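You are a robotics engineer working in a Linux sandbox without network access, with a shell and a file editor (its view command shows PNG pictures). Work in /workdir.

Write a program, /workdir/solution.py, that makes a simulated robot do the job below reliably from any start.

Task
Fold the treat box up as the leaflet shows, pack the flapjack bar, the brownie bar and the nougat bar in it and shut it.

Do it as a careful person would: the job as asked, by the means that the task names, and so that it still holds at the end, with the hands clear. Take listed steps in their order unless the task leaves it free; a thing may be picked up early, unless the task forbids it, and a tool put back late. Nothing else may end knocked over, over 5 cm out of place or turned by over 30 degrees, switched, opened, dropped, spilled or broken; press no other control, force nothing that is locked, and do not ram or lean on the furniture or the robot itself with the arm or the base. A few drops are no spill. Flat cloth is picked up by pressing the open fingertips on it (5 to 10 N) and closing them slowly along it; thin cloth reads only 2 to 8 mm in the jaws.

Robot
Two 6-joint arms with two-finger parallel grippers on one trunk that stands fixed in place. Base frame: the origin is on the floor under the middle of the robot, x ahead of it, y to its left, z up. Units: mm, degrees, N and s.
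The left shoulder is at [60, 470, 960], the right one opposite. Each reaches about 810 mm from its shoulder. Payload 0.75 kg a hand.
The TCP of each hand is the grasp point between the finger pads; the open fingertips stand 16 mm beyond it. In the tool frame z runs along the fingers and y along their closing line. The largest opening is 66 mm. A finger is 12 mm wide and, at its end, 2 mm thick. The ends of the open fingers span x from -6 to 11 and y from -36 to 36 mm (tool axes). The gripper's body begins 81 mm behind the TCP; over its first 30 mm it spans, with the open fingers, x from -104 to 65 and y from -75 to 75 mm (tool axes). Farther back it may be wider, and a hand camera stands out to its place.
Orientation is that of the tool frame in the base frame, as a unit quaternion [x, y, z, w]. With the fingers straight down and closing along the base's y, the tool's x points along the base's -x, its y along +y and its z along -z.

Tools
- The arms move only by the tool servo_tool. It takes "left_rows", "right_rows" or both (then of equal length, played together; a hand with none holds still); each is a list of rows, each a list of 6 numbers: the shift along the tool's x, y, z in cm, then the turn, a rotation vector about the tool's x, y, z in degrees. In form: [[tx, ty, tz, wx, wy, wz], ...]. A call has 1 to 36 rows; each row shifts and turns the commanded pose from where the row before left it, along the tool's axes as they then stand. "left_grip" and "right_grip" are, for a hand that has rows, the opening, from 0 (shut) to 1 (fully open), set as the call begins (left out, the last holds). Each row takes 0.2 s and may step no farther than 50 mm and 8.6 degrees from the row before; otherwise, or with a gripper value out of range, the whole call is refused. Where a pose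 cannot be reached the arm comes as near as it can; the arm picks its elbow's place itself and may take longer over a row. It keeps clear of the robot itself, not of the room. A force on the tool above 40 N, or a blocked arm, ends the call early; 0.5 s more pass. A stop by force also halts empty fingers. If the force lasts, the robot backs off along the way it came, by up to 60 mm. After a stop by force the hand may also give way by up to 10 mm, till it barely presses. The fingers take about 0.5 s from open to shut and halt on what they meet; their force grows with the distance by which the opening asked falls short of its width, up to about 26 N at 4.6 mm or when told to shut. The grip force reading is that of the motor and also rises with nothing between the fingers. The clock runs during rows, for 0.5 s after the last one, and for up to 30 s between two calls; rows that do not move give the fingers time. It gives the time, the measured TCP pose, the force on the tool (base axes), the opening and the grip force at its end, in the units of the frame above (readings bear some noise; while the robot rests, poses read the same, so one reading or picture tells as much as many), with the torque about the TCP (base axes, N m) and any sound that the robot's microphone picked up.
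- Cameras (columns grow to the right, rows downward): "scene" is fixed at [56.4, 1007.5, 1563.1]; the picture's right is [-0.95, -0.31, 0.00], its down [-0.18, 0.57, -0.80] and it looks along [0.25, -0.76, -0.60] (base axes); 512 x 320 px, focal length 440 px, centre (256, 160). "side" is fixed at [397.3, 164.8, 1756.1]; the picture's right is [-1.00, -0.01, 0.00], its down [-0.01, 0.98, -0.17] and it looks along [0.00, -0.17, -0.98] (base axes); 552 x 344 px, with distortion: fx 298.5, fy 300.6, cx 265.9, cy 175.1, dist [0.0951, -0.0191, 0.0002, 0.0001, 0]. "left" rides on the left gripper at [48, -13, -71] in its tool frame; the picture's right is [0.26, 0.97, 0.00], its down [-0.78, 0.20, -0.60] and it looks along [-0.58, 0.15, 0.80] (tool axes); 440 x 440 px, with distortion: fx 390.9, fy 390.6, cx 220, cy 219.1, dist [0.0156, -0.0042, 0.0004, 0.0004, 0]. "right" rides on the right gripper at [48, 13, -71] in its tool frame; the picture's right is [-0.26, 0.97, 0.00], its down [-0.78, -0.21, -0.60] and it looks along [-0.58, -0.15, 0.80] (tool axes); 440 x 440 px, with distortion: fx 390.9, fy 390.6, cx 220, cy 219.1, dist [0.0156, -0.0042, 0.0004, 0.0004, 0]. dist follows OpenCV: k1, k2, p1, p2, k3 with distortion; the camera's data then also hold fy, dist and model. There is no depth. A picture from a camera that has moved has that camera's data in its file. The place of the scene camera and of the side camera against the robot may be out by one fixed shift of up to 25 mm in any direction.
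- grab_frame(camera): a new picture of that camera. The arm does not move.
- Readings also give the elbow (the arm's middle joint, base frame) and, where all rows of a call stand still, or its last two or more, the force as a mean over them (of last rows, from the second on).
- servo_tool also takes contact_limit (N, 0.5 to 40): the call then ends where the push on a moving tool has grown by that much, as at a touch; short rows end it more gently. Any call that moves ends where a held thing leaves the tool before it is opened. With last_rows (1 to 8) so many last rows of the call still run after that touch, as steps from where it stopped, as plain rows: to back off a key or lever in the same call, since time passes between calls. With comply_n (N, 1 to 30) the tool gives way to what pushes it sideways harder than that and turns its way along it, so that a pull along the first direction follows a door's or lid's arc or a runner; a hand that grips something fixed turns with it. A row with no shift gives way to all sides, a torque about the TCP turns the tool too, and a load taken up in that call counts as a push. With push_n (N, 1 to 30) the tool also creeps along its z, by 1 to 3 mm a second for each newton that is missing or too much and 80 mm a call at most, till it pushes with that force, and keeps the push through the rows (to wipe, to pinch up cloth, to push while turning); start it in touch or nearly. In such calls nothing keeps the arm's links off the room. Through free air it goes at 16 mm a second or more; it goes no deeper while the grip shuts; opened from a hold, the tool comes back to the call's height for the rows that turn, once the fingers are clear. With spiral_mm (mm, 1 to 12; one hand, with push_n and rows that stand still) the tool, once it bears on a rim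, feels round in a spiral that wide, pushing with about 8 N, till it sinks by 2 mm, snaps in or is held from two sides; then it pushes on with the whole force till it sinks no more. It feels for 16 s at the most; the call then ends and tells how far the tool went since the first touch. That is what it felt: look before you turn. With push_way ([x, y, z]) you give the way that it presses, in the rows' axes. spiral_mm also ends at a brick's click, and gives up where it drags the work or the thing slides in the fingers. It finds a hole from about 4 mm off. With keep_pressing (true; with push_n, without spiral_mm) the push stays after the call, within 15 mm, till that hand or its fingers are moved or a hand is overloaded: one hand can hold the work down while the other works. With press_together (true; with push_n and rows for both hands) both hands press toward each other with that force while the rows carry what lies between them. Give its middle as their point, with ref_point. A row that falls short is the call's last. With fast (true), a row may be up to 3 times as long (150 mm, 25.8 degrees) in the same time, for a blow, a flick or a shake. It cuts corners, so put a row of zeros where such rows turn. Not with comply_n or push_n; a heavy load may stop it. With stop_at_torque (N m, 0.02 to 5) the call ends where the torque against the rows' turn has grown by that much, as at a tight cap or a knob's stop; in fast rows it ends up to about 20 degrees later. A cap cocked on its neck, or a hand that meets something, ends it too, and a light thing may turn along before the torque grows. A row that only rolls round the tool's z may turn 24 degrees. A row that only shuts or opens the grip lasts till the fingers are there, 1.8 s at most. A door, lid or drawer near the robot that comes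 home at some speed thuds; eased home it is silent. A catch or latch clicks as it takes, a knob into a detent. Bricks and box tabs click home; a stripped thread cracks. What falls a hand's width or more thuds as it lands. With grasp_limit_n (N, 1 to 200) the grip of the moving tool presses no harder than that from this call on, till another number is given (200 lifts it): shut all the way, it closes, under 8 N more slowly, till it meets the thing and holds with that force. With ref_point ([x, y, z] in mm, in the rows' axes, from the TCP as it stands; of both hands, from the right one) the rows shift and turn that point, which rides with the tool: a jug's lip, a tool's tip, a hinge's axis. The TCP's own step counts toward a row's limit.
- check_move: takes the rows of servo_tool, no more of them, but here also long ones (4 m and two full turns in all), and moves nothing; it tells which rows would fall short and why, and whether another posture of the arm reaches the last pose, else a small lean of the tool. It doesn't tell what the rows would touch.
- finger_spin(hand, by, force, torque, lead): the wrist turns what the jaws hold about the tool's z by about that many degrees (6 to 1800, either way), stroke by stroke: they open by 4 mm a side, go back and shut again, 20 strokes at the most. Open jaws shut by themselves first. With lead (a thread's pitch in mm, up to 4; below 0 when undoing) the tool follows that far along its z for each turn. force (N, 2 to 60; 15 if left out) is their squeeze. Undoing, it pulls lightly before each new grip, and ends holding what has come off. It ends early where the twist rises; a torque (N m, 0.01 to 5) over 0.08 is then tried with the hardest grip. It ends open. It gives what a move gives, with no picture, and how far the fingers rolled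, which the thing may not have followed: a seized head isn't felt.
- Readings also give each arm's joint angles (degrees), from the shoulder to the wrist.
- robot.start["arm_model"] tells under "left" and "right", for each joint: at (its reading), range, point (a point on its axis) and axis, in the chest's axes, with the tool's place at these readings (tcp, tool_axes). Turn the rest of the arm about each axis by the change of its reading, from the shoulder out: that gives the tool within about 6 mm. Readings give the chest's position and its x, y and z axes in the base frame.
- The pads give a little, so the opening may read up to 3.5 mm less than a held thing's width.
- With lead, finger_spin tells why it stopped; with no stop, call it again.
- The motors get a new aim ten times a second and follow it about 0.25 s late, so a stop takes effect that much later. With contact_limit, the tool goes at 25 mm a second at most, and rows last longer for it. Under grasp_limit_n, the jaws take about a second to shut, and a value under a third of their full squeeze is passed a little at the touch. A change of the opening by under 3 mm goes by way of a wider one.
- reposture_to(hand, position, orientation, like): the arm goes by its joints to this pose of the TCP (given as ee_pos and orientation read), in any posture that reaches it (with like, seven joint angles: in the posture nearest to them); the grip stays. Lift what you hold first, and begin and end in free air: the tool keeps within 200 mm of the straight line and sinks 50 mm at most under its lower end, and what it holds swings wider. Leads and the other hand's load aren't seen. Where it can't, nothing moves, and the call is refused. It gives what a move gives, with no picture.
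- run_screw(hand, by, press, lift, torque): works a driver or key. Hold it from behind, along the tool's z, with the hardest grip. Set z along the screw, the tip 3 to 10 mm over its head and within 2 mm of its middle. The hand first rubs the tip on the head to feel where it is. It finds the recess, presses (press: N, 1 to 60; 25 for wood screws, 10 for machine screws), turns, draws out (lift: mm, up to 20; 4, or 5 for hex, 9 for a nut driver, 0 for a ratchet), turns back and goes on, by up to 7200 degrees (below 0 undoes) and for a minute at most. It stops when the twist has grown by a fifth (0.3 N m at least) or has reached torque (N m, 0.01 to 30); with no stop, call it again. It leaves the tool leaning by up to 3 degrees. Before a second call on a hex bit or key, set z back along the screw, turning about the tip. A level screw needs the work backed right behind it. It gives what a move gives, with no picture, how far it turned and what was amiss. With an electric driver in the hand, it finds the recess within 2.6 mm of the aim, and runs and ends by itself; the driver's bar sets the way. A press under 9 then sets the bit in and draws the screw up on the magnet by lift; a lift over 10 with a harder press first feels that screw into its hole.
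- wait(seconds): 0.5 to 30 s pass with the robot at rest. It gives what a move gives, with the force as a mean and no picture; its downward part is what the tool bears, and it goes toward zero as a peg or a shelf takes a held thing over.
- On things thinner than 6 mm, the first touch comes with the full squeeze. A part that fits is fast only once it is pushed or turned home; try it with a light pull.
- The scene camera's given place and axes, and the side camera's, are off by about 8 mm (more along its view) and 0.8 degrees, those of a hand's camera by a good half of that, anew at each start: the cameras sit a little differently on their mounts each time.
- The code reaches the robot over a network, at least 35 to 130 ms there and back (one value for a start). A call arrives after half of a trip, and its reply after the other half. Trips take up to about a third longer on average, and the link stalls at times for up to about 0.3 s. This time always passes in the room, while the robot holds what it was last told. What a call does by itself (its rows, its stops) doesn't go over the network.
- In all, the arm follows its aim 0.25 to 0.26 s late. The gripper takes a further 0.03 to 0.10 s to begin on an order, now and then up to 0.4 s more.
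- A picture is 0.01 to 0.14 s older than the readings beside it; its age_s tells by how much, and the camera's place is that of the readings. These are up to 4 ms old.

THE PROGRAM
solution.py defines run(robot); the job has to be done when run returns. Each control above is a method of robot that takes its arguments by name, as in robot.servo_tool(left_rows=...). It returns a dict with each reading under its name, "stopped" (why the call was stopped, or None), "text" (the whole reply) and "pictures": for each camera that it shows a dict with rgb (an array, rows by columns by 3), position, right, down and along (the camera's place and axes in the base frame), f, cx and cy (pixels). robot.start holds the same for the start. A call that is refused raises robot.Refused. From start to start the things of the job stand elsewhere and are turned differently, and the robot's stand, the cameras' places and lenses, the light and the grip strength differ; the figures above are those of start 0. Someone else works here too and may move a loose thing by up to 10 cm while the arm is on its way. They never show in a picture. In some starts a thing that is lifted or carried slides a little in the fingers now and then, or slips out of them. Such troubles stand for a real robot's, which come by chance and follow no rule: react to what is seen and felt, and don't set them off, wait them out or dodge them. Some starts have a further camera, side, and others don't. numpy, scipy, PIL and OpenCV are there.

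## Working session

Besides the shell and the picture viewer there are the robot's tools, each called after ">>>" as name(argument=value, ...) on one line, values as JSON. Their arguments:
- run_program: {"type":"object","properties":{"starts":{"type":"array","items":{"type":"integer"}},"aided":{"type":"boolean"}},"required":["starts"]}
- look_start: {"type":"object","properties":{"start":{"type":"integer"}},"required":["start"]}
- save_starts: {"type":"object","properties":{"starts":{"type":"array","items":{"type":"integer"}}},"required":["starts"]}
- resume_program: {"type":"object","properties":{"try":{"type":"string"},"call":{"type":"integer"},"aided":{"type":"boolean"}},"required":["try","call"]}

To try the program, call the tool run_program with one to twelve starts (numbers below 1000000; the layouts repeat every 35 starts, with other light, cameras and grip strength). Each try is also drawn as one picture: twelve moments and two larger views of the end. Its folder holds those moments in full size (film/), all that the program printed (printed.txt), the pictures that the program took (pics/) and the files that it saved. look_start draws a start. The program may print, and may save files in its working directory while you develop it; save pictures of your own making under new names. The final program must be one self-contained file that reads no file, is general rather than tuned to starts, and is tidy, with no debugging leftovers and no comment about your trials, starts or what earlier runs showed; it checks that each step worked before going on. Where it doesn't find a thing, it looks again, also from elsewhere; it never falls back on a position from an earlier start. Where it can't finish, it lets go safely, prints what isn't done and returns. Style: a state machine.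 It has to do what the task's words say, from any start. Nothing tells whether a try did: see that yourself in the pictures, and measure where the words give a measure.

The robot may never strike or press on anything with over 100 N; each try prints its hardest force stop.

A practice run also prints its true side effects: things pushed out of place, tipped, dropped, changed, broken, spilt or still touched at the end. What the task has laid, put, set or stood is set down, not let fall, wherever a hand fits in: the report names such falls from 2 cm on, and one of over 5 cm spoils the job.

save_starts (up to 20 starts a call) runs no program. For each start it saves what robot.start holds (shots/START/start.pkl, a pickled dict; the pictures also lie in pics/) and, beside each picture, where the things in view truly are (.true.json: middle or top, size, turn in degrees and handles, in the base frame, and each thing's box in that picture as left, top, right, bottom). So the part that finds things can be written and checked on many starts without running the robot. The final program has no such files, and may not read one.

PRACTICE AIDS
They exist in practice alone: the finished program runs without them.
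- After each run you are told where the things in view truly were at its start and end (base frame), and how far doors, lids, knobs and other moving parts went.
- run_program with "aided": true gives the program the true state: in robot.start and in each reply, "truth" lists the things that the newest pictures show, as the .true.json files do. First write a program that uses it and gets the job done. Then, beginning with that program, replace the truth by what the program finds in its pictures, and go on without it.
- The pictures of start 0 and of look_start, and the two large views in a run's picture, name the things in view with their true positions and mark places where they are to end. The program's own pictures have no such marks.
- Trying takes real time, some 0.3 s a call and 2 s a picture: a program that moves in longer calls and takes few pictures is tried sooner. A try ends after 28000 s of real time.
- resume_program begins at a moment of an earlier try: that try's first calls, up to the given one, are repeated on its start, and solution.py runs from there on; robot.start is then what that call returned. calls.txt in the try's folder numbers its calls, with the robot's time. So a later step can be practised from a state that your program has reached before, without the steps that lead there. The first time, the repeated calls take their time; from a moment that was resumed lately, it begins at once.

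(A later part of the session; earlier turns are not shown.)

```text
truly, at the start (base frame, mm): treat box middle [401.0, 48.0, 741.0], turned 4.0 degrees; flapjack bar middle [337.0, -173.0, 752.0], turned 42.0 degrees; treat box inside top [401.0, 50.0, 743.0], turned 4.0 degrees; brownie bar middle [468.0, -188.0, 752.0], turned 67.0 degrees; nougat bar middle [657.0, -158.0, 749.0], turned 159.0 degrees; treat box left back ear middle [273.0, 150.0, 741.0], turned to 0.0 degrees (shut 90.0, open 0.0); treat box back wall middle [393.0, 159.0, 741.0], turned to 0.0 degrees (shut 90.0, open 0.0); treat box left side middle [280.0, 40.0, 741.0], turned to 0.0 degrees (shut 90.0, open 0.0); treat box left lid wing middle [276.0, 260.0, 741.0], turned to 0.0 degrees (shut 90.0, open 0.0); treat box lid middle [386.0, 264.0, 741.0], turned to 0.0 degrees (shut 90.0, open 0.0); treat box inner wall middle [412.0, -116.0, 741.0], turned to -0.0 degrees (shut 90.0, open 0.0); treat box wall top middle [410.0, -89.0, 742.0], turned to -0.0 degrees (shut 90.0, open 0.0); treat box front wall middle [408.0, -62.0, 742.0], turned to 0.0 degrees (shut 90.0, open 0.0); treat box right back ear middle [514.0, 166.0, 741.0], turned to 0.0 degrees (shut 90.0, open 0.0); treat box left front ear middle [288.0, -72.0, 741.0], turned to -0.0 degrees (shut 90.0, open 0.0); treat box right side middle [521.0, 56.0, 741.0], turned to -0.0 degrees (shut 90.0, open 0.0)
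truly, at the end (base frame, mm): treat box middle [401.0, 27.0, 741.0], turned -1.0 degrees; flapjack bar middle [343.0, 37.0, 753.0], turned -90.0 degrees; treat box inside top [401.0, 29.0, 743.0], turned -1.0 degrees; brownie bar middle [405.0, 36.0, 753.0], turned 89.0 degrees; nougat bar middle [461.0, 36.0, 752.0], turned -92.0 degrees; thumb screw middle [465.0, 565.0, 763.0], turned 90.0 degrees; thumb screw middle [525.0, 565.0, 763.0], turned 90.0 degrees; treat box right back ear middle [471.0, 110.0, 766.0], turned to 89.4 degrees (shut 90.0, open 0.0); treat box back wall middle [402.0, 115.0, 766.0], turned to 87.5 degrees (shut 90.0, open 0.0); parts pad middle [465.0, 640.0, 750.0], turned -90.0 degrees; treat box wall top middle [400.0, -56.0, 789.0], turned to 93.6 degrees (shut 90.0, open 0.0); camera cover middle [493.0, 670.0, 755.0], turned -90.0 degrees; box leaflet middle [738.0, 120.0, 873.0], turned -96.0 degrees; treat box left back ear middle [332.0, 111.0, 766.0], turned to 89.4 degrees (shut 90.0, open 0.0); treat box right front ear middle [467.0, -57.0, 766.0], turned to 89.6 degrees (shut 90.0, open 0.0); treat box front wall middle [400.0, -60.0, 766.0], turned to 89.4 degrees (shut 90.0, open 0.0)
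truly, parts that move: treat box left back ear turns from 90 (shut) to 0 (open) degrees: 0 at the start, -21.1 to 152 on the way, 89.4 at the end; treat box back wall turns from 90 (shut) to 0 (open) degrees: 0 at the start, -0.3 to 90.5 on the way, 87.5 at the end; treat box left side turns from 90 (shut) to 0 (open) degrees: 0 at the start, 0 to 143.5 on the way, 89.8 at the end; treat box left lid wing turns from 90 (shut) to 0 (open) degrees: 0 at the start, 0 to 161.9 on the way, 93.6 at the end; treat box lid turns from 90 (shut) to 0 (open) degrees: 0 at the start, -0.6 to 94.7 on the way, 94.7 at the end; treat box inner wall turns from 90 (shut) to 0 (open) degrees: -0 at the start, -0 to 109.9 on the way, 85.6 at the end; treat box wall top turns from 90 (shut) to 0 (open) degrees: -0 at the start, -0 to 98.1 on the way, 93.6 at the end; treat box front wall turns from 90 (shut) to 0 (open) degrees: 0 at the start, 0 to 90.7 on the way, 89.4 at the end

start 110: the program ran to its end; ended at 1902 s after 898 calls; force stops 1, the hardest at 40 N; side effects: none; picture: runs/081_start110/film.png
truly, at the start (base frame, mm): treat box middle [397.0, 81.0, 741.0], turned 25.0 degrees; flapjack bar middle [319.0, -250.0, 750.0], turned -113.0 degrees; treat box inside top [397.0, 82.0, 743.0], turned 25.0 degrees; brownie bar middle [427.0, -321.0, 750.0], turned 6.0 degrees; nougat bar middle [548.0, -175.0, 749.0], turned -38.0 degrees; treat box left side middle [288.0, 29.0, 741.0], turned to 0.0 degrees (shut 90.0, open 0.0); treat box back wall middle [350.0, 181.0, 741.0], turned to -0.0 degrees (shut 90.0, open 0.0); treat box left back ear middle [241.0, 128.0, 741.0], turned to 0.0 degrees (shut 90.0, open 0.0); treat box front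 wall middle [445.0, -19.0, 741.0], turned to -0.0 degrees (shut 90.0, open 0.0); treat box left front ear middle [337.0, -73.0, 741.0], turned to -0.0 degrees (shut 90.0, open 0.0); treat box wall top middle [457.0, -44.0, 741.0], turned to -0.0 degrees (shut 90.0, open 0.0); treat box right side middle [506.0, 133.0, 741.0], turned to 0.0 degrees (shut 90.0, open 0.0); treat box inner wall middle [468.0, -68.0, 741.0], turned to -0.0 degrees (shut 90.0, open 0.0); treat box right back ear middle [459.0, 232.0, 741.0], turned to 0.0 degrees (shut 90.0, open 0.0); treat box right front ear middle [555.0, 31.0, 741.0], turned to -0.0 degrees (shut 90.0, open 0.0); treat box lid middle [304.0, 276.0, 741.0], turned to -0.0 degrees (shut 90.0, open 0.0)
truly, at the end (base frame, mm): treat box middle [400.0, 16.0, 741.0], turned 0.0 degrees; flapjack bar middle [343.0, 30.0, 753.0], turned -91.0 degrees; treat box inside top [400.0, 17.0, 743.0], turned 0.0 degrees; brownie bar middle [404.0, 22.0, 753.0], turned -91.0 degrees; nougat bar middle [461.0, 26.0, 752.0], turned 90.0 degrees; thumb screw middle [465.0, 465.0, 763.0], turned 90.0 degrees; thumb screw middle [525.0, 465.0, 763.0], turned 90.0 degrees; parts pad middle [465.0, 540.0, 750.0], turned -90.0 degrees; camera cover middle [493.0, 570.0, 755.0], turned -90.0 degrees; face plate middle [390.0, 570.0, 761.0], turned -90.0 degrees; treat box right back ear middle [470.0, 99.0, 766.0], turned to 89.4 degrees (shut 90.0, open 0.0); treat box back wall middle [401.0, 103.0, 766.0], turned to 87.5 degrees (shut 90.0, open 0.0); treat box wall top middle [400.0, -68.0, 789.0], turned to 93.3 degrees (shut 90.0, open 0.0); light switch rocker middle [886.0, -486.0, 1193.0], turned to 7.0 degrees (shut -7.0, open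 7.0); treat box front wall middle [400.0, -71.0, 766.0], turned to 89.4 degrees (shut 90.0, open 0.0); second light switch rocker middle [886.0, -513.0, 1193.0], turned to 7.0 degrees (shut -7.0, open 7.0)
truly, parts that move: treat box left side turns from 90 (shut) to 0 (open) degrees: 0 at the start, 0 to 147 on the way, 89.8 at the end; treat box back wall turns from 90 (shut) to 0 (open) degrees: -0 at the start, -0.6 to 90.5 on the way, 87.5 at the end; treat box left back ear turns from 90 (shut) to 0 (open) degrees: 0 at the start, -28.7 to 148.8 on the way, 89.4 at the end; treat box front wall turns from 90 (shut) to 0 (open) degrees: -0 at the start, -0.1 to 90.7 on the way, 89.4 at the end; treat box left front ear turns from 90 (shut) to 0 (open) degrees: -0 at the start, -28.8 to 143.3 on the way, 89.6 at the end; treat box wall top turns from 90 (shut) to 0 (open) degrees: -0 at the start, -0 to 98.2 on the way, 93.3 at the end; treat box right side turns from 90 (shut) to 0 (open) degrees: 0 at the start, 0 to 145.9 on the way, 89.8 at the end; treat box inner wall turns from 90 (shut) to 0 (open) degrees: -0 at the start, -0 to 109.6 on the way, 85.9 at the end

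start 111: the program ran to its end; ended at 2198 s after 992 calls; force stops 2, the hardest at 43 N; side effects: none; picture: runs/081_start111/film.png
truly, at the start (base frame, mm): treat box middle [427.0, 19.0, 742.0], turned -9.0 degrees; flapjack bar middle [282.0, -266.0, 750.0], turned -82.0 degrees; treat box inside top [427.0, 21.0, 743.0], turned -9.0 degrees; brownie bar middle [388.0, -225.0, 750.0], turned -32.0 degrees; nougat bar middle [520.0, -246.0, 749.0], turned 100.0 degrees; treat box left side middle [308.0, 39.0, 742.0], turned to -0.0 degrees (shut 90.0, open 0.0); treat box left front ear middle [290.0, -72.0, 742.0], turned to 0.0 degrees (shut 90.0, open 0.0); treat box front wall middle [409.0, -90.0, 742.0], turned to 0.0 degrees (shut 90.0, open 0.0); treat box left back ear middle [326.0, 147.0, 742.0], turned to -0.0 degrees (shut 90.0, open 0.0); treat box wall top middle [404.0, -117.0, 742.0], turned to 0.0 degrees (shut 90.0, open 0.0); treat box inner wall middle [400.0, -144.0, 742.0], turned to 0.0 degrees (shut 90.0, open 0.0); treat box back wall middle [445.0, 128.0, 742.0], turned to -0.1 degrees (shut 90.0, open 0.0); treat box right side middle [546.0, -1.0, 742.0], turned to -0.0 degrees (shut 90.0, open 0.0); treat box left lid wing middle [354.0, 253.0, 741.0], turned to 0.0 degrees (shut 90.0, open 0.0); treat box right front ear middle [528.0, -112.0, 742.0], turned to 0.0 degrees (shut 90.0, open 0.0); treat box lid middle [462.0, 232.0, 741.0], turned to 0.1 degrees (shut 90.0, open 0.0)
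truly, at the end (base frame, mm): treat box middle [411.0, 8.0, 741.0], turned -1.0 degrees; flapjack bar middle [352.0, 19.0, 753.0], turned -91.0 degrees; treat box inside top [411.0, 10.0, 743.0], turned -1.0 degrees; brownie bar middle [415.0, 14.0, 753.0], turned -91.0 degrees; nougat bar middle [470.0, 15.0, 752.0], turned 89.0 degrees; thumb screw middle [475.0, 465.0, 763.0], turned 90.0 degrees; thumb screw middle [415.0, 465.0, 763.0], turned 90.0 degrees; parts pad middle [415.0, 540.0, 750.0], turned -90.0 degrees; camera cover middle [443.0, 570.0, 755.0], turned -90.0 degrees; face plate middle [340.0, 570.0, 761.0], turned -90.0 degrees; treat box right back ear middle [482.0, 90.0, 766.0], turned to 90.0 degrees (shut 90.0, open 0.0); treat box wall top middle [410.0, -75.0, 789.0], turned to 93.4 degrees (shut 90.0, open 0.0); treat box back wall middle [412.0, 94.0, 766.0], turned to 90.5 degrees (shut 90.0, open 0.0); treat box right front ear middle [477.0, -76.0, 766.0], turned to 89.6 degrees (shut 90.0, open 0.0); treat box front wall middle [410.0, -79.0, 766.0], turned to 89.4 degrees (shut 90.0, open 0.0); treat box lid flap middle [410.0, -68.0, 770.0], turned to 90.7 degrees (shut 90.0, open 0.0)
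truly, parts that move: treat box left side turns from 90 (shut) to 0 (open) degrees: -0 at the start, -0 to 149.4 on the way, 89.8 at the end; treat box left front ear turns from 90 (shut) to 0 (open) degrees: 0 at the start, -35.7 to 142.9 on the way, 89.6 at the end; treat box front wall turns from 90 (shut) to 0 (open) degrees: 0 at the start, -0.1 to 90.5 on the way, 89.4 at the end; treat box left back ear turns from 90 (shut) to 0 (open) degrees: -0 at the start, -35.7 to 147.3 on the way, 90 at the end; treat box wall top turns from 90 (shut) to 0 (open) degrees: 0 at the start, 0 to 98.4 on the way, 93.4 at the end; treat box inner wall turns from 90 (shut) to 0 (open) degrees: 0 at the start, -0.1 to 110 on the way, 85.8 at the end; treat box back wall turns from 90 (shut) to 0 (open) degrees: -0.1 at the start, -0.5 to 90.9 on the way, 90.5 at the end; treat box right side turns from 90 (shut) to 0 (open) degrees: -0 at the start, -0 to 149.3 on the way, 89.4 at the end

start 112: the program ran to its end; ended at 1750 s after 864 calls; force stops 1, the hardest at 40 N; side effects: none; picture: runs/081_start112/film.png
truly, at the start (base frame, mm): treat box middle [359.0, 174.0, 741.0], turned 35.0 degrees; flapjack bar middle [288.0, -132.0, 750.0], turned 78.0 degrees; treat box inside top [358.0, 176.0, 743.0], turned 35.0 degrees; brownie bar middle [386.0, -157.0, 750.0], turned 115.0 degrees; nougat bar middle [529.0, -166.0, 749.0], turned -159.0 degrees; treat box left side middle [260.0, 105.0, 741.0], turned to 0.0 degrees (shut 90.0, open 0.0); treat box front wall middle [422.0, 83.0, 741.0], turned to -0.0 degrees (shut 90.0, open 0.0); treat box left front ear middle [324.0, 13.0, 741.0], turned to -0.0 degrees (shut 90.0, open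 0.0); treat box wall top middle [438.0, 61.0, 741.0], turned to -0.0 degrees (shut 90.0, open 0.0); treat box back wall middle [295.0, 265.0, 741.0], turned to -0.0 degrees (shut 90.0, open 0.0); treat box left back ear middle [197.0, 195.0, 741.0], turned to 0.0 degrees (shut 90.0, open 0.0); treat box inner wall middle [453.0, 39.0, 741.0], turned to -0.0 degrees (shut 90.0, open 0.0); treat box right side middle [458.0, 243.0, 741.0], turned to 0.0 degrees (shut 90.0, open 0.0); treat box right front ear middle [522.0, 151.0, 741.0], turned to -0.0 degrees (shut 90.0, open 0.0); treat box right back ear middle [394.0, 334.0, 741.0], turned to 0.0 degrees (shut 90.0, open 0.0); treat box lid middle [235.0, 351.0, 741.0], turned to -0.0 degrees (shut 90.0, open 0.0)
truly, at the end (base frame, mm): treat box middle [405.0, 15.0, 741.0], turned 0.0 degrees; flapjack bar middle [347.0, 24.0, 753.0], turned 89.0 degrees; treat box inside top [405.0, 17.0, 743.0], turned 0.0 degrees; brownie bar middle [408.0, 22.0, 753.0], turned 90.0 degrees; nougat bar middle [465.0, 20.0, 752.0], turned -91.0 degrees; thumb screw middle [475.0, 565.0, 763.0], turned 90.0 degrees; thumb screw middle [415.0, 565.0, 763.0], turned 90.0 degrees; box leaflet middle [709.0, 186.0, 873.0], turned -94.0 degrees; treat box right back ear middle [475.0, 99.0, 766.0], turned to 89.4 degrees (shut 90.0, open 0.0); treat box back wall middle [406.0, 103.0, 766.0], turned to 87.5 degrees (shut 90.0, open 0.0); treat box wall top middle [405.0, -68.0, 789.0], turned to 92.9 degrees (shut 90.0, open 0.0); parts pad middle [415.0, 640.0, 750.0], turned -90.0 degrees; treat box right front ear middle [472.0, -68.0, 766.0], turned to 89.6 degrees (shut 90.0, open 0.0); camera cover middle [443.0, 670.0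, 755.0], turned -90.0 degrees; treat box front wall middle [405.0, -71.0, 766.0], turned to 89.4 degrees (shut 90.0, open 0.0); treat box left back ear middle [336.0, 99.0, 766.0], turned to 89.4 degrees (shut 90.0, open 0.0)
truly, parts that move: treat box left side turns from 90 (shut) to 0 (open) degrees: 0 at the start, 0 to 143.6 on the way, 89.7 at the end; treat box front wall turns from 90 (shut) to 0 (open) degrees: -0 at the start, -0.2 to 90.8 on the way, 89.4 at the end; treat box left front ear turns from 90 (shut) to 0 (open) degrees: -0 at the start, -21.5 to 147.7 on the way, 89.6 at the end; treat box wall top turns from 90 (shut) to 0 (open) degrees: -0 at the start, -0 to 97.6 on the way, 92.9 at the end; treat box back wall turns from 90 (shut) to 0 (open) degrees: -0 at the start, -1.4 to 90.5 on the way, 87.5 at the end; treat box left back ear turns from 90 (shut) to 0 (open) degrees: 0 at the start, -21.5 to 151.7 on the way, 89.4 at the end; treat box inner wall turns from 90 (shut) to 0 (open) degrees: -0 at the start, -0.1 to 109.6 on the way, 86.2 at the end; treat box right side turns from 90 (shut) to 0 (open) degrees: 0 at the start, 0 to 146.7 on the way, 89.8 at the end

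start 113: the program ran to its end; ended at 1908 s after 925 calls; force stops 1, the hardest at 40 N; side effects: none; picture: runs/081_start113/film.png
truly, at the start (base frame, mm): treat box middle [439.0, 98.0, 741.0], turned 17.0 degrees; flapjack bar middle [375.0, -203.0, 750.0], turned -179.0 degrees; treat box inside top [438.0, 100.0, 743.0], turned 17.0 degrees; brownie bar middle [504.0, -168.0, 750.0], turned -103.0 degrees; nougat bar middle [622.0, -170.0, 749.0], turned 91.0 degrees; treat box left back ear middle [292.0, 169.0, 741.0], turned to 0.0 degrees (shut 90.0, open 0.0); treat box left side middle [323.0, 63.0, 741.0], turned to 0.0 degrees (shut 90.0, open 0.0); treat box back wall middle [407.0, 204.0, 741.0], turned to -0.0 degrees (shut 90.0, open 0.0); treat box left front ear middle [356.0, -44.0, 741.0], turned to -0.0 degrees (shut 90.0, open 0.0); treat box left lid wing middle [269.0, 276.0, 741.0], turned to 0.0 degrees (shut 90.0, open 0.0); treat box lid middle [376.0, 305.0, 741.0], turned to -0.0 degrees (shut 90.0, open 0.0); treat box inner wall middle [487.0, -60.0, 741.0], turned to -0.0 degrees (shut 90.0, open 0.0); treat box wall top middle [479.0, -34.0, 741.0], turned to -0.0 degrees (shut 90.0, open 0.0); treat box front wall middle [471.0, -8.0, 741.0], turned to -0.0 degrees (shut 90.0, open 0.0); treat box right back ear middle [522.0, 239.0, 741.0], turned to 0.0 degrees (shut 90.0, open 0.0); treat box right side middle [554.0, 133.0, 741.0], turned to 0.0 degrees (shut 90.0, open 0.0)
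truly, at the end (base frame, mm): treat box middle [406.0, 14.0, 741.0], turned 1.0 degrees; flapjack bar middle [346.0, 21.0, 753.0], turned 90.0 degrees; treat box inside top [406.0, 15.0, 743.0], turned 1.0 degrees; brownie bar middle [409.0, 22.0, 753.0], turned 91.0 degrees; nougat bar middle [465.0, 21.0, 752.0], turned 91.0 degrees; thumb screw middle [515.0, 515.0, 763.0], turned 90.0 degrees; thumb screw middle [575.0, 515.0, 763.0], turned 90.0 degrees; parts pad middle [515.0, 590.0, 750.0], turned -90.0 degrees; camera cover middle [543.0, 620.0, 755.0], turned -90.0 degrees; treat box right back ear middle [474.0, 98.0, 766.0], turned to 89.4 degrees (shut 90.0, open 0.0); treat box back wall middle [405.0, 101.0, 766.0], turned to 87.5 degrees (shut 90.0, open 0.0); treat box wall top middle [407.0, -70.0, 789.0], turned to 93.7 degrees (shut 90.0, open 0.0); treat box right front ear middle [474.0, -69.0, 766.0], turned to 89.6 degrees (shut 90.0, open 0.0); treat box front wall middle [407.0, -73.0, 766.0], turned to 89.4 degrees (shut 90.0, open 0.0); treat box inner wall middle [407.0, -66.0, 765.0], turned to 85.4 degrees (shut 90.0, open 0.0); treat box left back ear middle [335.0, 96.0, 766.0], turned to 89.4 degrees (shut 90.0, open 0.0)
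truly, parts that move: treat box left back ear turns from 90 (shut) to 0 (open) degrees: 0 at the start, -24.3 to 150 on the way, 89.4 at the end; treat box left side turns from 90 (shut) to 0 (open) degrees: 0 at the start, 0 to 144.7 on the way, 89.8 at the end; treat box back wall turns from 90 (shut) to 0 (open) degrees: -0 at the start, -0.3 to 90.5 on the way, 87.5 at the end; treat box left front ear turns from 90 (shut) to 0 (open) degrees: -0 at the start, -24.3 to 147.4 on the way, 89.6 at the end; treat box left lid wing turns from 90 (shut) to 0 (open) degrees: 0 at the start, 0 to 168.3 on the way, 98.8 at the end; treat box lid turns from 90 (shut) to 0 (open) degrees: -0 at the start, -0.7 to 94.7 on the way, 94.7 at the end; treat box inner wall turns from 90 (shut) to 0 (open) degrees: -0 at the start, -0.1 to 108.2 on the way, 85.4 at the end; treat box wall top turns from 90 (shut) to 0 (open) degrees: -0 at the start, -0 to 97.6 on the way, 93.7 at the end

start 114: the program ran to its end; ended at 1745 s after 882 calls; force stops 1, the hardest at 40 N; side effects: none; picture: runs/081_start114/film.png
truly, at the start (base frame, mm): treat box middle [406.0, 39.0, 741.0], turned 31.0 degrees; flapjack bar middle [317.0, -278.0, 750.0], turned 64.0 degrees; treat box inside top [405.0, 40.0, 743.0], turned 31.0 degrees; brownie bar middle [458.0, -238.0, 750.0], turned 166.0 degrees; nougat bar middle [658.0, -259.0, 749.0], turned 110.0 degrees; treat box back wall middle [349.0, 134.0, 741.0], turned to -0.0 degrees (shut 90.0, open 0.0); treat box left side middle [302.0, -24.0, 741.0], turned to 0.0 degrees (shut 90.0, open 0.0); treat box left back ear middle [246.0, 71.0, 741.0], turned to 0.0 degrees (shut 90.0, open 0.0);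 treat box front wall middle [463.0, -56.0, 741.0], turned to -0.0 degrees (shut 90.0, open 0.0); treat box right side middle [509.0, 101.0, 741.0], turned to 0.0 degrees (shut 90.0, open 0.0); treat box left front ear middle [361.0, -120.0, 741.0], turned to -0.0 degrees (shut 90.0, open 0.0); treat box right back ear middle [452.0, 195.0, 741.0], turned to 0.0 degrees (shut 90.0, open 0.0); treat box lid middle [294.0, 224.0, 741.0], turned to -0.0 degrees (shut 90.0, open 0.0); treat box wall top middle [477.0, -80.0, 741.0], turned to -0.0 degrees (shut 90.0, open 0.0); treat box left lid wing middle [198.0, 169.0, 741.0], turned to 0.0 degrees (shut 90.0, open 0.0); treat box inner wall middle [491.0, -103.0, 741.0], turned to -0.0 degrees (shut 90.0, open 0.0)
truly, at the end (base frame, mm): treat box middle [405.0, 18.0, 741.0], turned 1.0 degrees; flapjack bar middle [345.0, 27.0, 753.0], turned 90.0 degrees; treat box inside top [405.0, 20.0, 743.0], turned 1.0 degrees; brownie bar middle [409.0, 23.0, 753.0], turned 91.0 degrees; nougat bar middle [463.0, 19.0, 752.0], turned -89.0 degrees; thumb screw middle [465.0, 465.0, 763.0], turned 90.0 degrees; thumb screw middle [525.0, 465.0, 763.0], turned 90.0 degrees; parts pad middle [465.0, 540.0, 750.0], turned -90.0 degrees; camera cover middle [493.0, 570.0, 755.0], turned -90.0 degrees; face plate middle [390.0, 570.0, 761.0], turned -90.0 degrees; treat box right back ear middle [473.0, 102.0, 766.0], turned to 89.4 degrees (shut 90.0, open 0.0); treat box back wall middle [404.0, 106.0, 766.0], turned to 87.5 degrees (shut 90.0, open 0.0); treat box wall top middle [406.0, -65.0, 789.0], turned to 93.5 degrees (shut 90.0, open 0.0); treat box right front ear middle [473.0, -65.0, 766.0], turned to 89.6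 degrees (shut 90.0, open 0.0); treat box front wall middle [406.0, -69.0, 766.0], turned to 89.4 degrees (shut 90.0, open 0.0); treat box left back ear middle [334.0, 101.0, 766.0], turned to 89.4 degrees (shut 90.0, open 0.0)
truly, parts that move: treat box back wall turns from 90 (shut) to 0 (open) degrees: -0 at the start, -0.3 to 90.5 on the way, 87.5 at the end; treat box left side turns from 90 (shut) to 0 (open) degrees: 0 at the start, 0 to 146.6 on the way, 89.8 at the end; treat box left back ear turns from 90 (shut) to 0 (open) degrees: 0 at the start, -27.9 to 151.5 on the way, 89.4 at the end; treat box front wall turns from 90 (shut) to 0 (open) degrees: -0 at the start, -0.1 to 90.7 on the way, 89.4 at the end; treat box right side turns from 90 (shut) to 0 (open) degrees: 0 at the start, 0 to 147.9 on the way, 89.8 at the end; treat box left front ear turns from 90 (shut) to 0 (open) degrees: -0 at the start, -27.9 to 144.5 on the way, 89.6 at the end; treat box right back ear turns from 90 (shut) to 0 (open) degrees: 0 at the start, -33 to 149 on the way, 89.4 at the end; treat box lid turns from 90 (shut) to 0 (open) degrees: -0 at the start, -0.6 to 94.7 on the way, 94.7 at the end
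```

View /workdir/runs/081_start111/film.png

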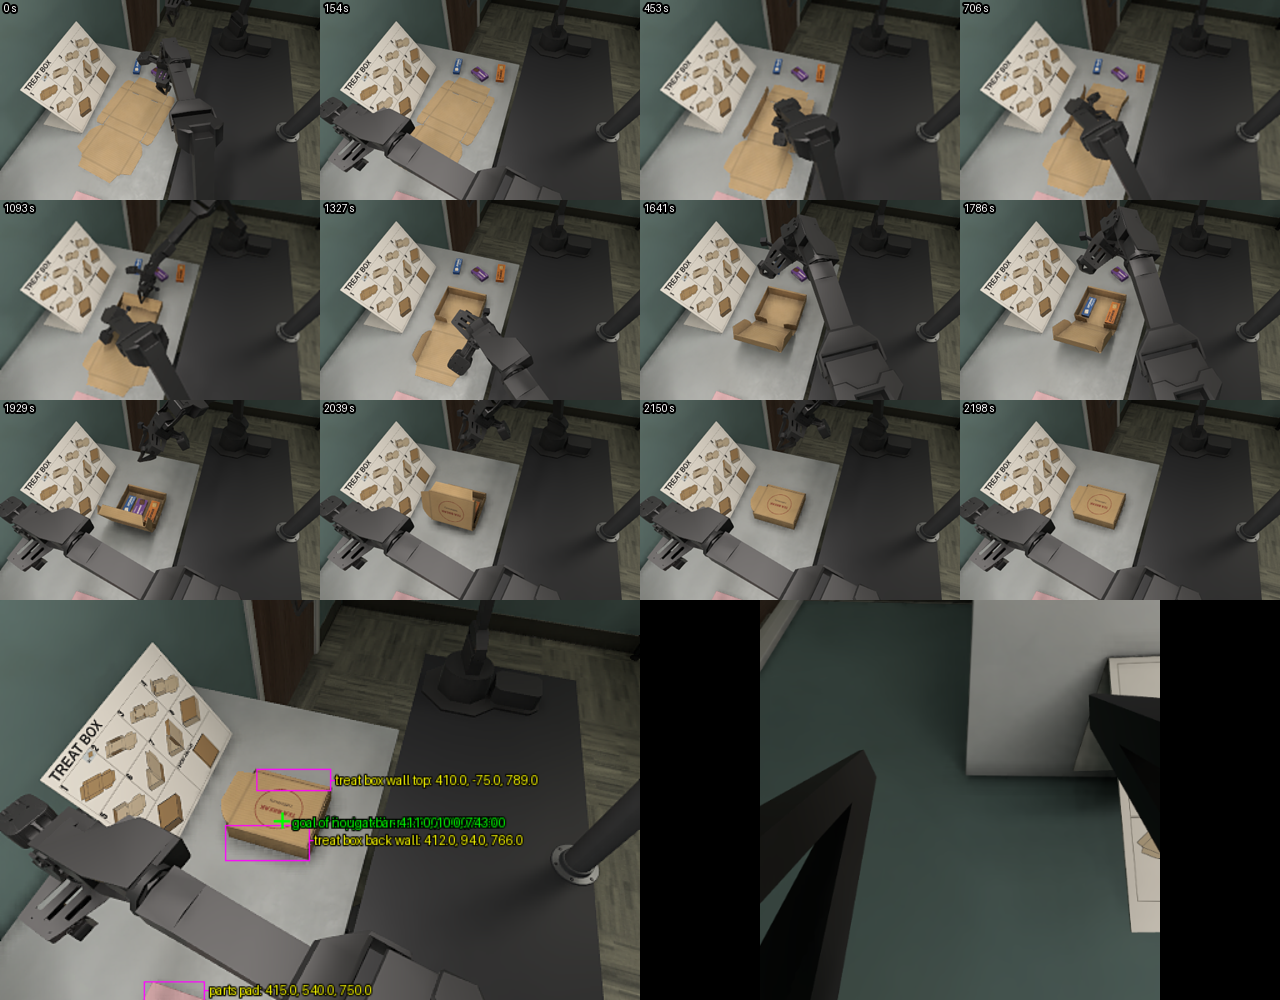

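View /workdir/runs/081_start108/film.png

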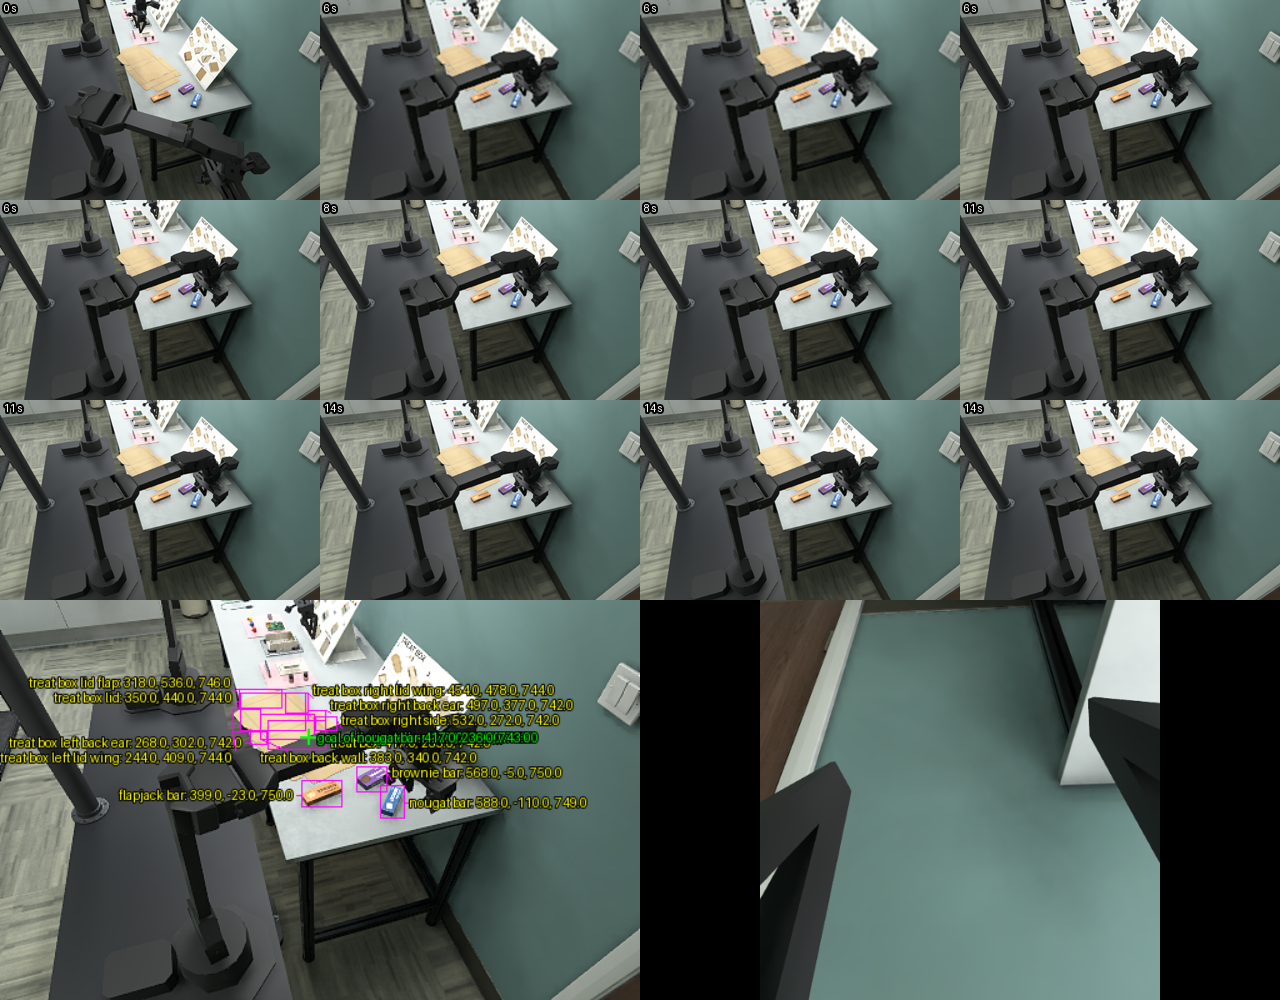

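```bash
cd /workdir && cat runs/081_start111/printed.txt; ls runs/081_start111 runs/081_start108 runs/081_start108/pics; tail -40 runs/081_start111/calls.txt | cut -c1-220; wc -l src/*
```

```text
runs/081_start108:
calls.txt
film
film.png
pics
printed.txt
solution.py

runs/081_start108/pics:
000_left.json
000_left.png
000_right.json
000_right.png
000_scene.json
000_scene.png
000_side.json
000_side.png
004_scene.json
004_scene.png
005_side.json
005_side.png
006_scene.json
006_scene.png
007_side.json
007_side.png
008_scene.json
008_scene.png
009_side.json
009_side.png
010_scene.json
010_scene.png
011_side.json
011_side.png

runs/081_start111:
calls.txt
film
film.png
pics
printed.txt
solution.py
953 2090.6 s servo_tool
954 2091.9 s servo_tool
955 2095.9 s servo_tool
956 2099.7 s servo_tool
957 2100.6 s servo_tool
958 2102.0 s servo_tool
959 2106.5 s servo_tool
960 2107.9 s servo_tool
961 2109.4 s servo_tool
962 2110.9 s servo_tool
963 2112.3 s servo_tool
964 2113.8 s servo_tool
965 2115.2 s servo_tool
966 2116.7 s servo_tool
967 2118.1 s servo_tool
968 2119.6 s servo_tool
969 2121.8 s servo_tool
970 2124.0 s servo_tool
971 2125.5 s servo_tool
972 2131.1 s wait
973 2132.6 s servo_tool
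974 2135.1 s servo_tool
975 2136.1 s servo_tool
976 2138.4 s servo_tool
977 2141.8 s servo_tool
978 2150.1 s servo_tool
979 2150.3 s grab_frame
980 2150.4 s grab_frame
981 2160.6 s servo_tool
982 2162.4 s servo_tool
983 2170.3 s servo_tool
984 2172.2 s servo_tool
985 2172.3 s grab_frame
986 2172.5 s grab_frame
987 2182.5 s servo_tool
988 2184.3 s servo_tool
989 2189.7 s servo_tool
990 2189.9 s grab_frame
991 2190.1 s grab_frame
992 2197.7 s servo_tool
      0 src/__pycache__
    177 src/bars.py
    101 src/boxmodel.py
     34 src/dev0.py
     64 src/dev1.py
    105 src/dev2.py
      8 src/doc.txt
    102 src/ears.py
    186 src/edges.py
    163 src/eyes.py
    147 src/fold.py
    114 src/front.py
    310 src/job.py
    121 src/kin.py
    117 src/lid.py
    172 src/motion.py
    155 src/picture.py
    187 src/rig.py
     86 src/worktop.py
   2349 totalwc: src/__pycache__: Is a directory
```

```bash
cd /workdir && cat src/job.py
```

```text
from worktop import *

# ---------------------------------------------------------------- the job

ANY_ANGLE = range(-12, 125, 4)
SIDES = ('right side', 'left side')
EARS = ('left back ear', 'right back ear', 'left front ear', 'right front ear')
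NEAR_STAND = 290.0          # at a crease nearer than this, the robot's stand may be in the hand's way
FRONT_AND_SIDES = [dict.fromkeys(FRONT, (0, 25, 55, 90))] + [{name: range(55, 101, 5)} for name in SIDES]
BACK = {'back wall': range(0, 91, 6), 'lid': (0,)}
LID = {**BACK, 'lid': range(0, 91, 10)}
# After none, one, ... full strokes: the angle that will do, and the angle that the next stroke goes to.
SIDE_STROKES = ((88, 146), (85, 150), (62, 150))    # farther on, the ears bend back on the table
WING_STROKES = ((91, 158), (89, 162), (87, 166), (85, 170))
FLAP_STROKES = ((56, 106), (54, 110), (50, 114))


class GiveUp(Exception):
    """A step has been tried too often."""


class Job:
    """The state machine. Each state checks what is done, does one piece of work and names the next state."""

    STATES = ('survey', 'find_bars', 'clear_table', 'fold_sides', 'fold_ears', 'square_sides',
              'close_front', 'press_front', 'fold_lid_edges', 'fold_back', 'pack_bars', 'shut_box', 'done')

    def __init__(self, robot):
        self.box, self.bars = Box(), the_bars()
        self.rig = Rig(robot, self.box, self.bars)
        self.eyes, self.worktop = Eyes(self.rig), None
        self.state, self.interrupted = 'survey', None
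        self.tries, self.full_strokes = Counter(), Counter()
        self.lid_home = False
        self.loose = []     # groups of creases that have been worked since the last look

    def run(self):
        while self.state != 'done':
            self.rig.note(('state', self))
            try:
                self.state = getattr(self, self.state)()
            except (Trouble, self.rig.robot.Refused) as trouble:
                print('In %s: %s.' % (self.state, trouble))
                self.rig.note('TROUBLE %s' % trouble)
                self.state, self.interrupted = 'recover', self.interrupted or self.state
            except GiveUp as reason:
                undone = self.STATES[self.STATES.index(self.interrupted or self.state):-1]
                print('Giving up on %s. Not done: %s.' % (reason, ', '.join(undone).replace('_', ' ')))
                self.rig.note('GIVEUP %s' % reason)
                self.state = 'done'
        self.rig.withdraw()

    # ---- shared by the states

    def attempt(self, what, most):
        self.tries[what] += 1
        if self.tries[what] > most:
            raise GiveUp(what)

    def look(self, arm, along, across=0.0):
        """Find the box anew, from over a spot on it and farther out. Gives the hand's picture.

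        Where a view leaves doubt, it looks from elsewhere and searches wider.
        """
        box, best, most, view = self.box, None, 0.55, None
        for hand, distance, spans in ((arm, 370, (48, 48, 9)), (self.rig.other(arm), 440, (132, 132, 30)), (arm, 480, (132, 132, 30))):
            pictures = [self.eyes.look_at(hand, apply(box.pose, [across, along, 0]), distance + box.height_of('lid', 297) / 2, -across / 220),
                        self.eyes.from_scene()]
            seen = track_box(pictures, box, self.loose, spans)
            shown, due = agreement(pictures, seen)
            self.rig.note(('look', self, hand, pictures, seen, shown, due))
            if shown / due > most:
                best, most, view = seen, shown / due, pictures[0]
            if most > 0.78:
                break
            along, across = 40, 0
        if best is None:
            raise Trouble('the box is not seen where it was')
        box.place, box.angles, self.loose = best.place, best.angles, []
        return view

    def misplaced(self, within=22.0):
        """Tells whether the box had strayed from its place; if so it is slid back."""
        lack = self.worktop.place - self.box.place
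        if np.hypot(*lack[:2]) < within and abs(wrap(lack[2])) < within / 3:
            return False
        self.attempt('sliding the box to its place', 25)
        drag_box(self.rig, self.box, self.worktop.place)
        self.look(self.rig.left, 40)
        return True

    def stroke(self, name, top, spots):
        """One stroke at a crease that lies on the table, and a look at what it did. Tells whether it ran to its end."""
        hinge, angle = self.box.hinge(name), self.box.angles[name]
        crease = choose_crease(self.rig, hinge, panel_length(name), spots, 15 if angle < SLIDING else 30, (0, 25, 50),
                               as_balls(self.box.raised_points()))
        self.rig.note('== %s %s %s %s %s' % (name, crease.arm.name, crease.along, crease.side, crease.tilts))
        self.rig.park(self.rig.other(crease.arm))
        whole = fold_stroke(self.rig, crease, angle, top)
        self.look(crease.arm, 0.9 * PANELS[name].hinge[1, 3], 0.7 * PANELS[name].hinge[0, 3])
        return whole

    def fold_on(self, name, strokes, spots):
        """Tells whether a panel was short of its least angle; if so it gets a stroke, to the top where it is steep enough.

        A low panel's angle is hard to see: one that stays low is taken as flat, which suits any low angle.
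        """
        angle, (least, top) = self.box.angles[name], strokes[min(self.full_strokes[name], len(strokes) - 1)]
        if angle > least - 2 * max(self.tries[name] - 7, 0):
            return False
        if not self.misplaced(10 if self.box.hinge(name)[0, 3] < NEAR_STAND else 22):
            self.attempt(name, 12)
            if angle < (22 if self.tries[name] > 2 else 0):
                self.box.angles[name] = 0.0
            ears = [{ear: range(-48, 9, 8)} for ear in carried_by(name)[1:] if angle >= SLIDING]
            self.loose = [{name: ANY_ANGLE}] + ears + [{name: ANY_ANGLE}] * bool(ears)
            if self.stroke(name, top, spots) and angle >= SLIDING:
                self.full_strokes[name] += 1
        return True

    def locate(self, bar):
        """Find a bar anew: with the fixed cameras, else from the right hand."""
        if not bar.find_in(self.eyes.from_afar()):
            targets = [] if bar.place is None else [bar.place[:2]]
            if not any(bar.find_in([self.eyes.look_at(self.rig.right, np.r_[target, TABLE], 430)])
                       for target in targets + [(400, -170), (560, -150), self.box.place[:2]]):
                raise Trouble('the %s is not to be seen' % bar.name)
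        self.rig.note(('bar', bar, 'located'))

    def move_bar(self, bar, ends, slants):
        self.attempt('moving the ' + bar.name, 12)
        self.rig.park(self.rig.left)
        poses = hover_over(self.rig, self.eyes, bar, ends, slants)
        if poses is None or not carry_bar(self.rig, self.eyes, bar, poses):
            self.rig.park(self.rig.right)
            self.locate(bar)
        self.rig.note(('bar', bar, 'moved'))

    def set_aside(self, bars):
        """Move one of some bars to a free place within easy reach. One that cannot be gripped is drawn nearer."""
        bar, places = self.worktop.clearing_move(bars)
        for place in places:
            ends = grips_at(self.rig, bar, place)
            if plan_carry(self.rig, bar, ends, SLANTED if self.tries['moving the ' + bar.name] % 3 < 2 else SQUARE):
                return self.move_bar(bar, ends, SLANTED)
        self.attempt('moving the ' + bar.name, 12)
        self.rig.park(self.rig.left)
        draw_nearer(self.rig, bar)
        self.rig.park(self.rig.right)
        return self.locate(bar)

    def check_tray(self):
        """See where in the box the bars lie."""
        view = self.look(self.rig.right, 30)
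        for bar in self.bars:
            if bar.floor and not bar.fit_to(view, self.box):
                self.rig.park(*self.rig.arms)
                self.locate(bar)
            bar.floor and self.rig.note(('bar', bar, 'moved'))

    def is_packed(self, bar):
        x, y, _ = apply(inverse(self.box.pose), bar.points).T
        return abs(x).max() < 84 and -60 < y.min() and y.max() < 82

    # ---- the states

    def recover(self):
        self.attempt('the job after many troubles', 14)
        self.rig.withdraw()
        if self.worktop:
            self.look(self.rig.left, 40)
        state, self.interrupted = self.interrupted, None
        return state

    def survey(self):
        """Find the flat blank, and by it learn how the arms and the cameras truly stand."""
        self.attempt('finding the blank', 4)
        self.rig.park(*self.rig.arms)
        if not self.eyes.find_blank(self.box):
            raise Trouble('the blank is not to be seen')
        self.eyes.place_fixed_cameras(self.box)
        if not self.eyes.calibrate(self.box):
            raise Trouble('the views of the blank disagree')
        self.rig.note(('calibrated',))
        return 'find_bars'

    def find_bars(self):
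        pictures = self.eyes.place_fixed_cameras(self.box)
        for bar in self.bars:
            self.locate(bar)
        middle = np.mean([bar.place[:2] for bar in self.bars], 0)
        self.worktop = Worktop(self.rig, pictures + [self.eyes.look_at(self.rig.right, np.r_[middle - 30, TABLE], 450)])
        self.rig.note('corner %s place %s' % (self.worktop.corner, self.worktop.place))
        return 'clear_table'

    def clear_table(self):
        """Get the bars out of the blank's way, and slide it to where both hands reach it."""
        in_the_way = [bar for bar in self.bars if self.worktop.room_beside_blank(bar.points).min()
                      < IN_THE_WAY - 5 * min(self.tries['moving the ' + bar.name], 1.5)]
        if in_the_way:
            self.set_aside(in_the_way)
        return 'clear_table' if in_the_way or self.misplaced() else 'fold_sides'

    def fold_sides(self):
        return 'fold_sides' if any(self.fold_on(name, SIDE_STROKES, (0, 60, -60)) for name in SIDES) else 'fold_ears'

    def fold_ears(self):
        for name in EARS:
            if self.box.angles[name] < 72:
                if not self.misplaced():
                    self.attempt(name, 4)
                    side = PANELS[name].parent
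                    self.loose = [{name: range(-72, 125, 4)}, {side: self.box.angles[side] + np.arange(-15, 6, 5)}]
                    self.rig.park(*self.rig.arms)
                    fold_ear(self.rig, self.box, name, 151 + 6 * ('back' in name) + 6 * (self.tries[name] > 1))
                    self.look(*((self.rig.left, 30) if 'back' in name else (self.rig.right, -30)))
                return 'fold_ears'
        return 'square_sides'

    def square_sides(self):
        """Folding the ears lets the sides sag outward: push them upright again."""
        for name in SIDES:
            what = 'squaring the ' + name
            if self.box.angles[name] < 84 - 3 * self.tries[what]:
                if not self.misplaced():
                    self.attempt(what, 4)
                    self.loose = [{name: ANY_ANGLE}] + [{ear: range(60, 111, 10)} for ear in carried_by(name)[1:]]
                    self.stroke(name, 85 + 10 * self.tries[what], (0, 30, -30))
                return 'square_sides'
        return 'close_front'

    def close_front(self):
        """Roll the front wall over the ears till its tabs click."""
        bend = sum(self.box.angles[name] for name in FRONT)
        if self.box.angles['front wall'] > 78 and (bend > 245 or self.rig.clicks >= 2):
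            return 'press_front'
        if self.misplaced(15):
            return 'close_front'
        self.attempt('the front wall', 12)
        self.loose = FRONT_AND_SIDES
        self.rig.park(self.rig.right)
        roll_front(self.rig, self.box, bool(self.box.height_of('inner wall', -187) < 9 + 7 * (self.tries['the front wall'] % 3 == 1)))
        self.look(self.rig.right, -40)
        return 'close_front'

    def press_front(self):
        """Press the tabs right home. A wall that stays up through three presses holds, heard or not."""
        self.attempt('pressing the front wall', 6)
        bear_on_front(self.rig, self.box)
        let_go(self.rig, self.rig.right)
        if self.rig.clicks < 2 and self.tries['pressing the front wall'] < 4:
            self.loose = FRONT_AND_SIDES
            self.look(self.rig.right, -40)
            return 'close_front'
        self.box.angles.update(dict.fromkeys(FRONT + SIDES + EARS, 89.0))
        self.worktop.place[1] -= 45
        return 'fold_lid_edges'

    def fold_lid_edges(self):
        """The wings have to slip in by themselves; the flap is left short, so that its spring holds the lid shut."""
        edges = (('right lid wing', WING_STROKES, (0, 30)), ('left lid wing', WING_STROKES, (0,)), ('lid flap', FLAP_STROKES, (0, 50, -50)))
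        return 'fold_lid_edges' if any(self.fold_on(*edge) for edge in edges) else 'fold_back'

    def fold_back(self):
        """Stand the back wall up. It springs back to a lean that leaves the tray open."""
        if self.tries['raising the back wall'] and self.box.height_of('lid', 297) > 110:
            return 'pack_bars'
        if self.box.height_of('lid', 297) > 60:
            self.attempt('raising the back wall', 5)
            self.loose = [BACK]
            raise_back(self.rig, self.box)
        elif self.misplaced(15):
            return 'fold_back'
        else:
            self.attempt('lifting the lid', 5)
            self.loose = [BACK]
            self.rig.park(self.rig.left)
            lift_lid(self.rig, self.box)
        self.rig.park(self.rig.left)
        self.look(self.rig.right, 90)
        return 'fold_back'

    def pack_bars(self):
        for bar in self.bars:
            if not self.is_packed(bar):
                slot = np.r_[apply(self.box.pose, [bar.slot, 8, 0])[:2], self.box.place[2] + 90]
                ends = grips_at(self.rig, bar, slot, CARD, [(-bar.slot / 10, 0)])
                if plan_carry(self.rig, bar, ends, SQUARE):
                    self.move_bar(bar, ends, SQUARE)
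                else:
                    self.set_aside([bar])
                self.check_tray()
                return 'pack_bars'
        return 'shut_box'

    def shut_box(self):
        """The lid is shut when the fingers have pressed it home and it is then seen to stay down."""
        down = self.box.height_of('lid', 297) < 90 and self.box.angles['lid'] > 60
        if down and self.lid_home:
            return 'done'
        self.attempt('shutting the lid', 6)
        self.loose = [LID]
        self.lid_home = (press_lid if down else shut_lid)(self.rig, self.box)
        self.rig.park(self.rig.left)
        self.look(self.rig.right, 30)
        return 'shut_box'


def run(robot):
    Job(robot).run()
```

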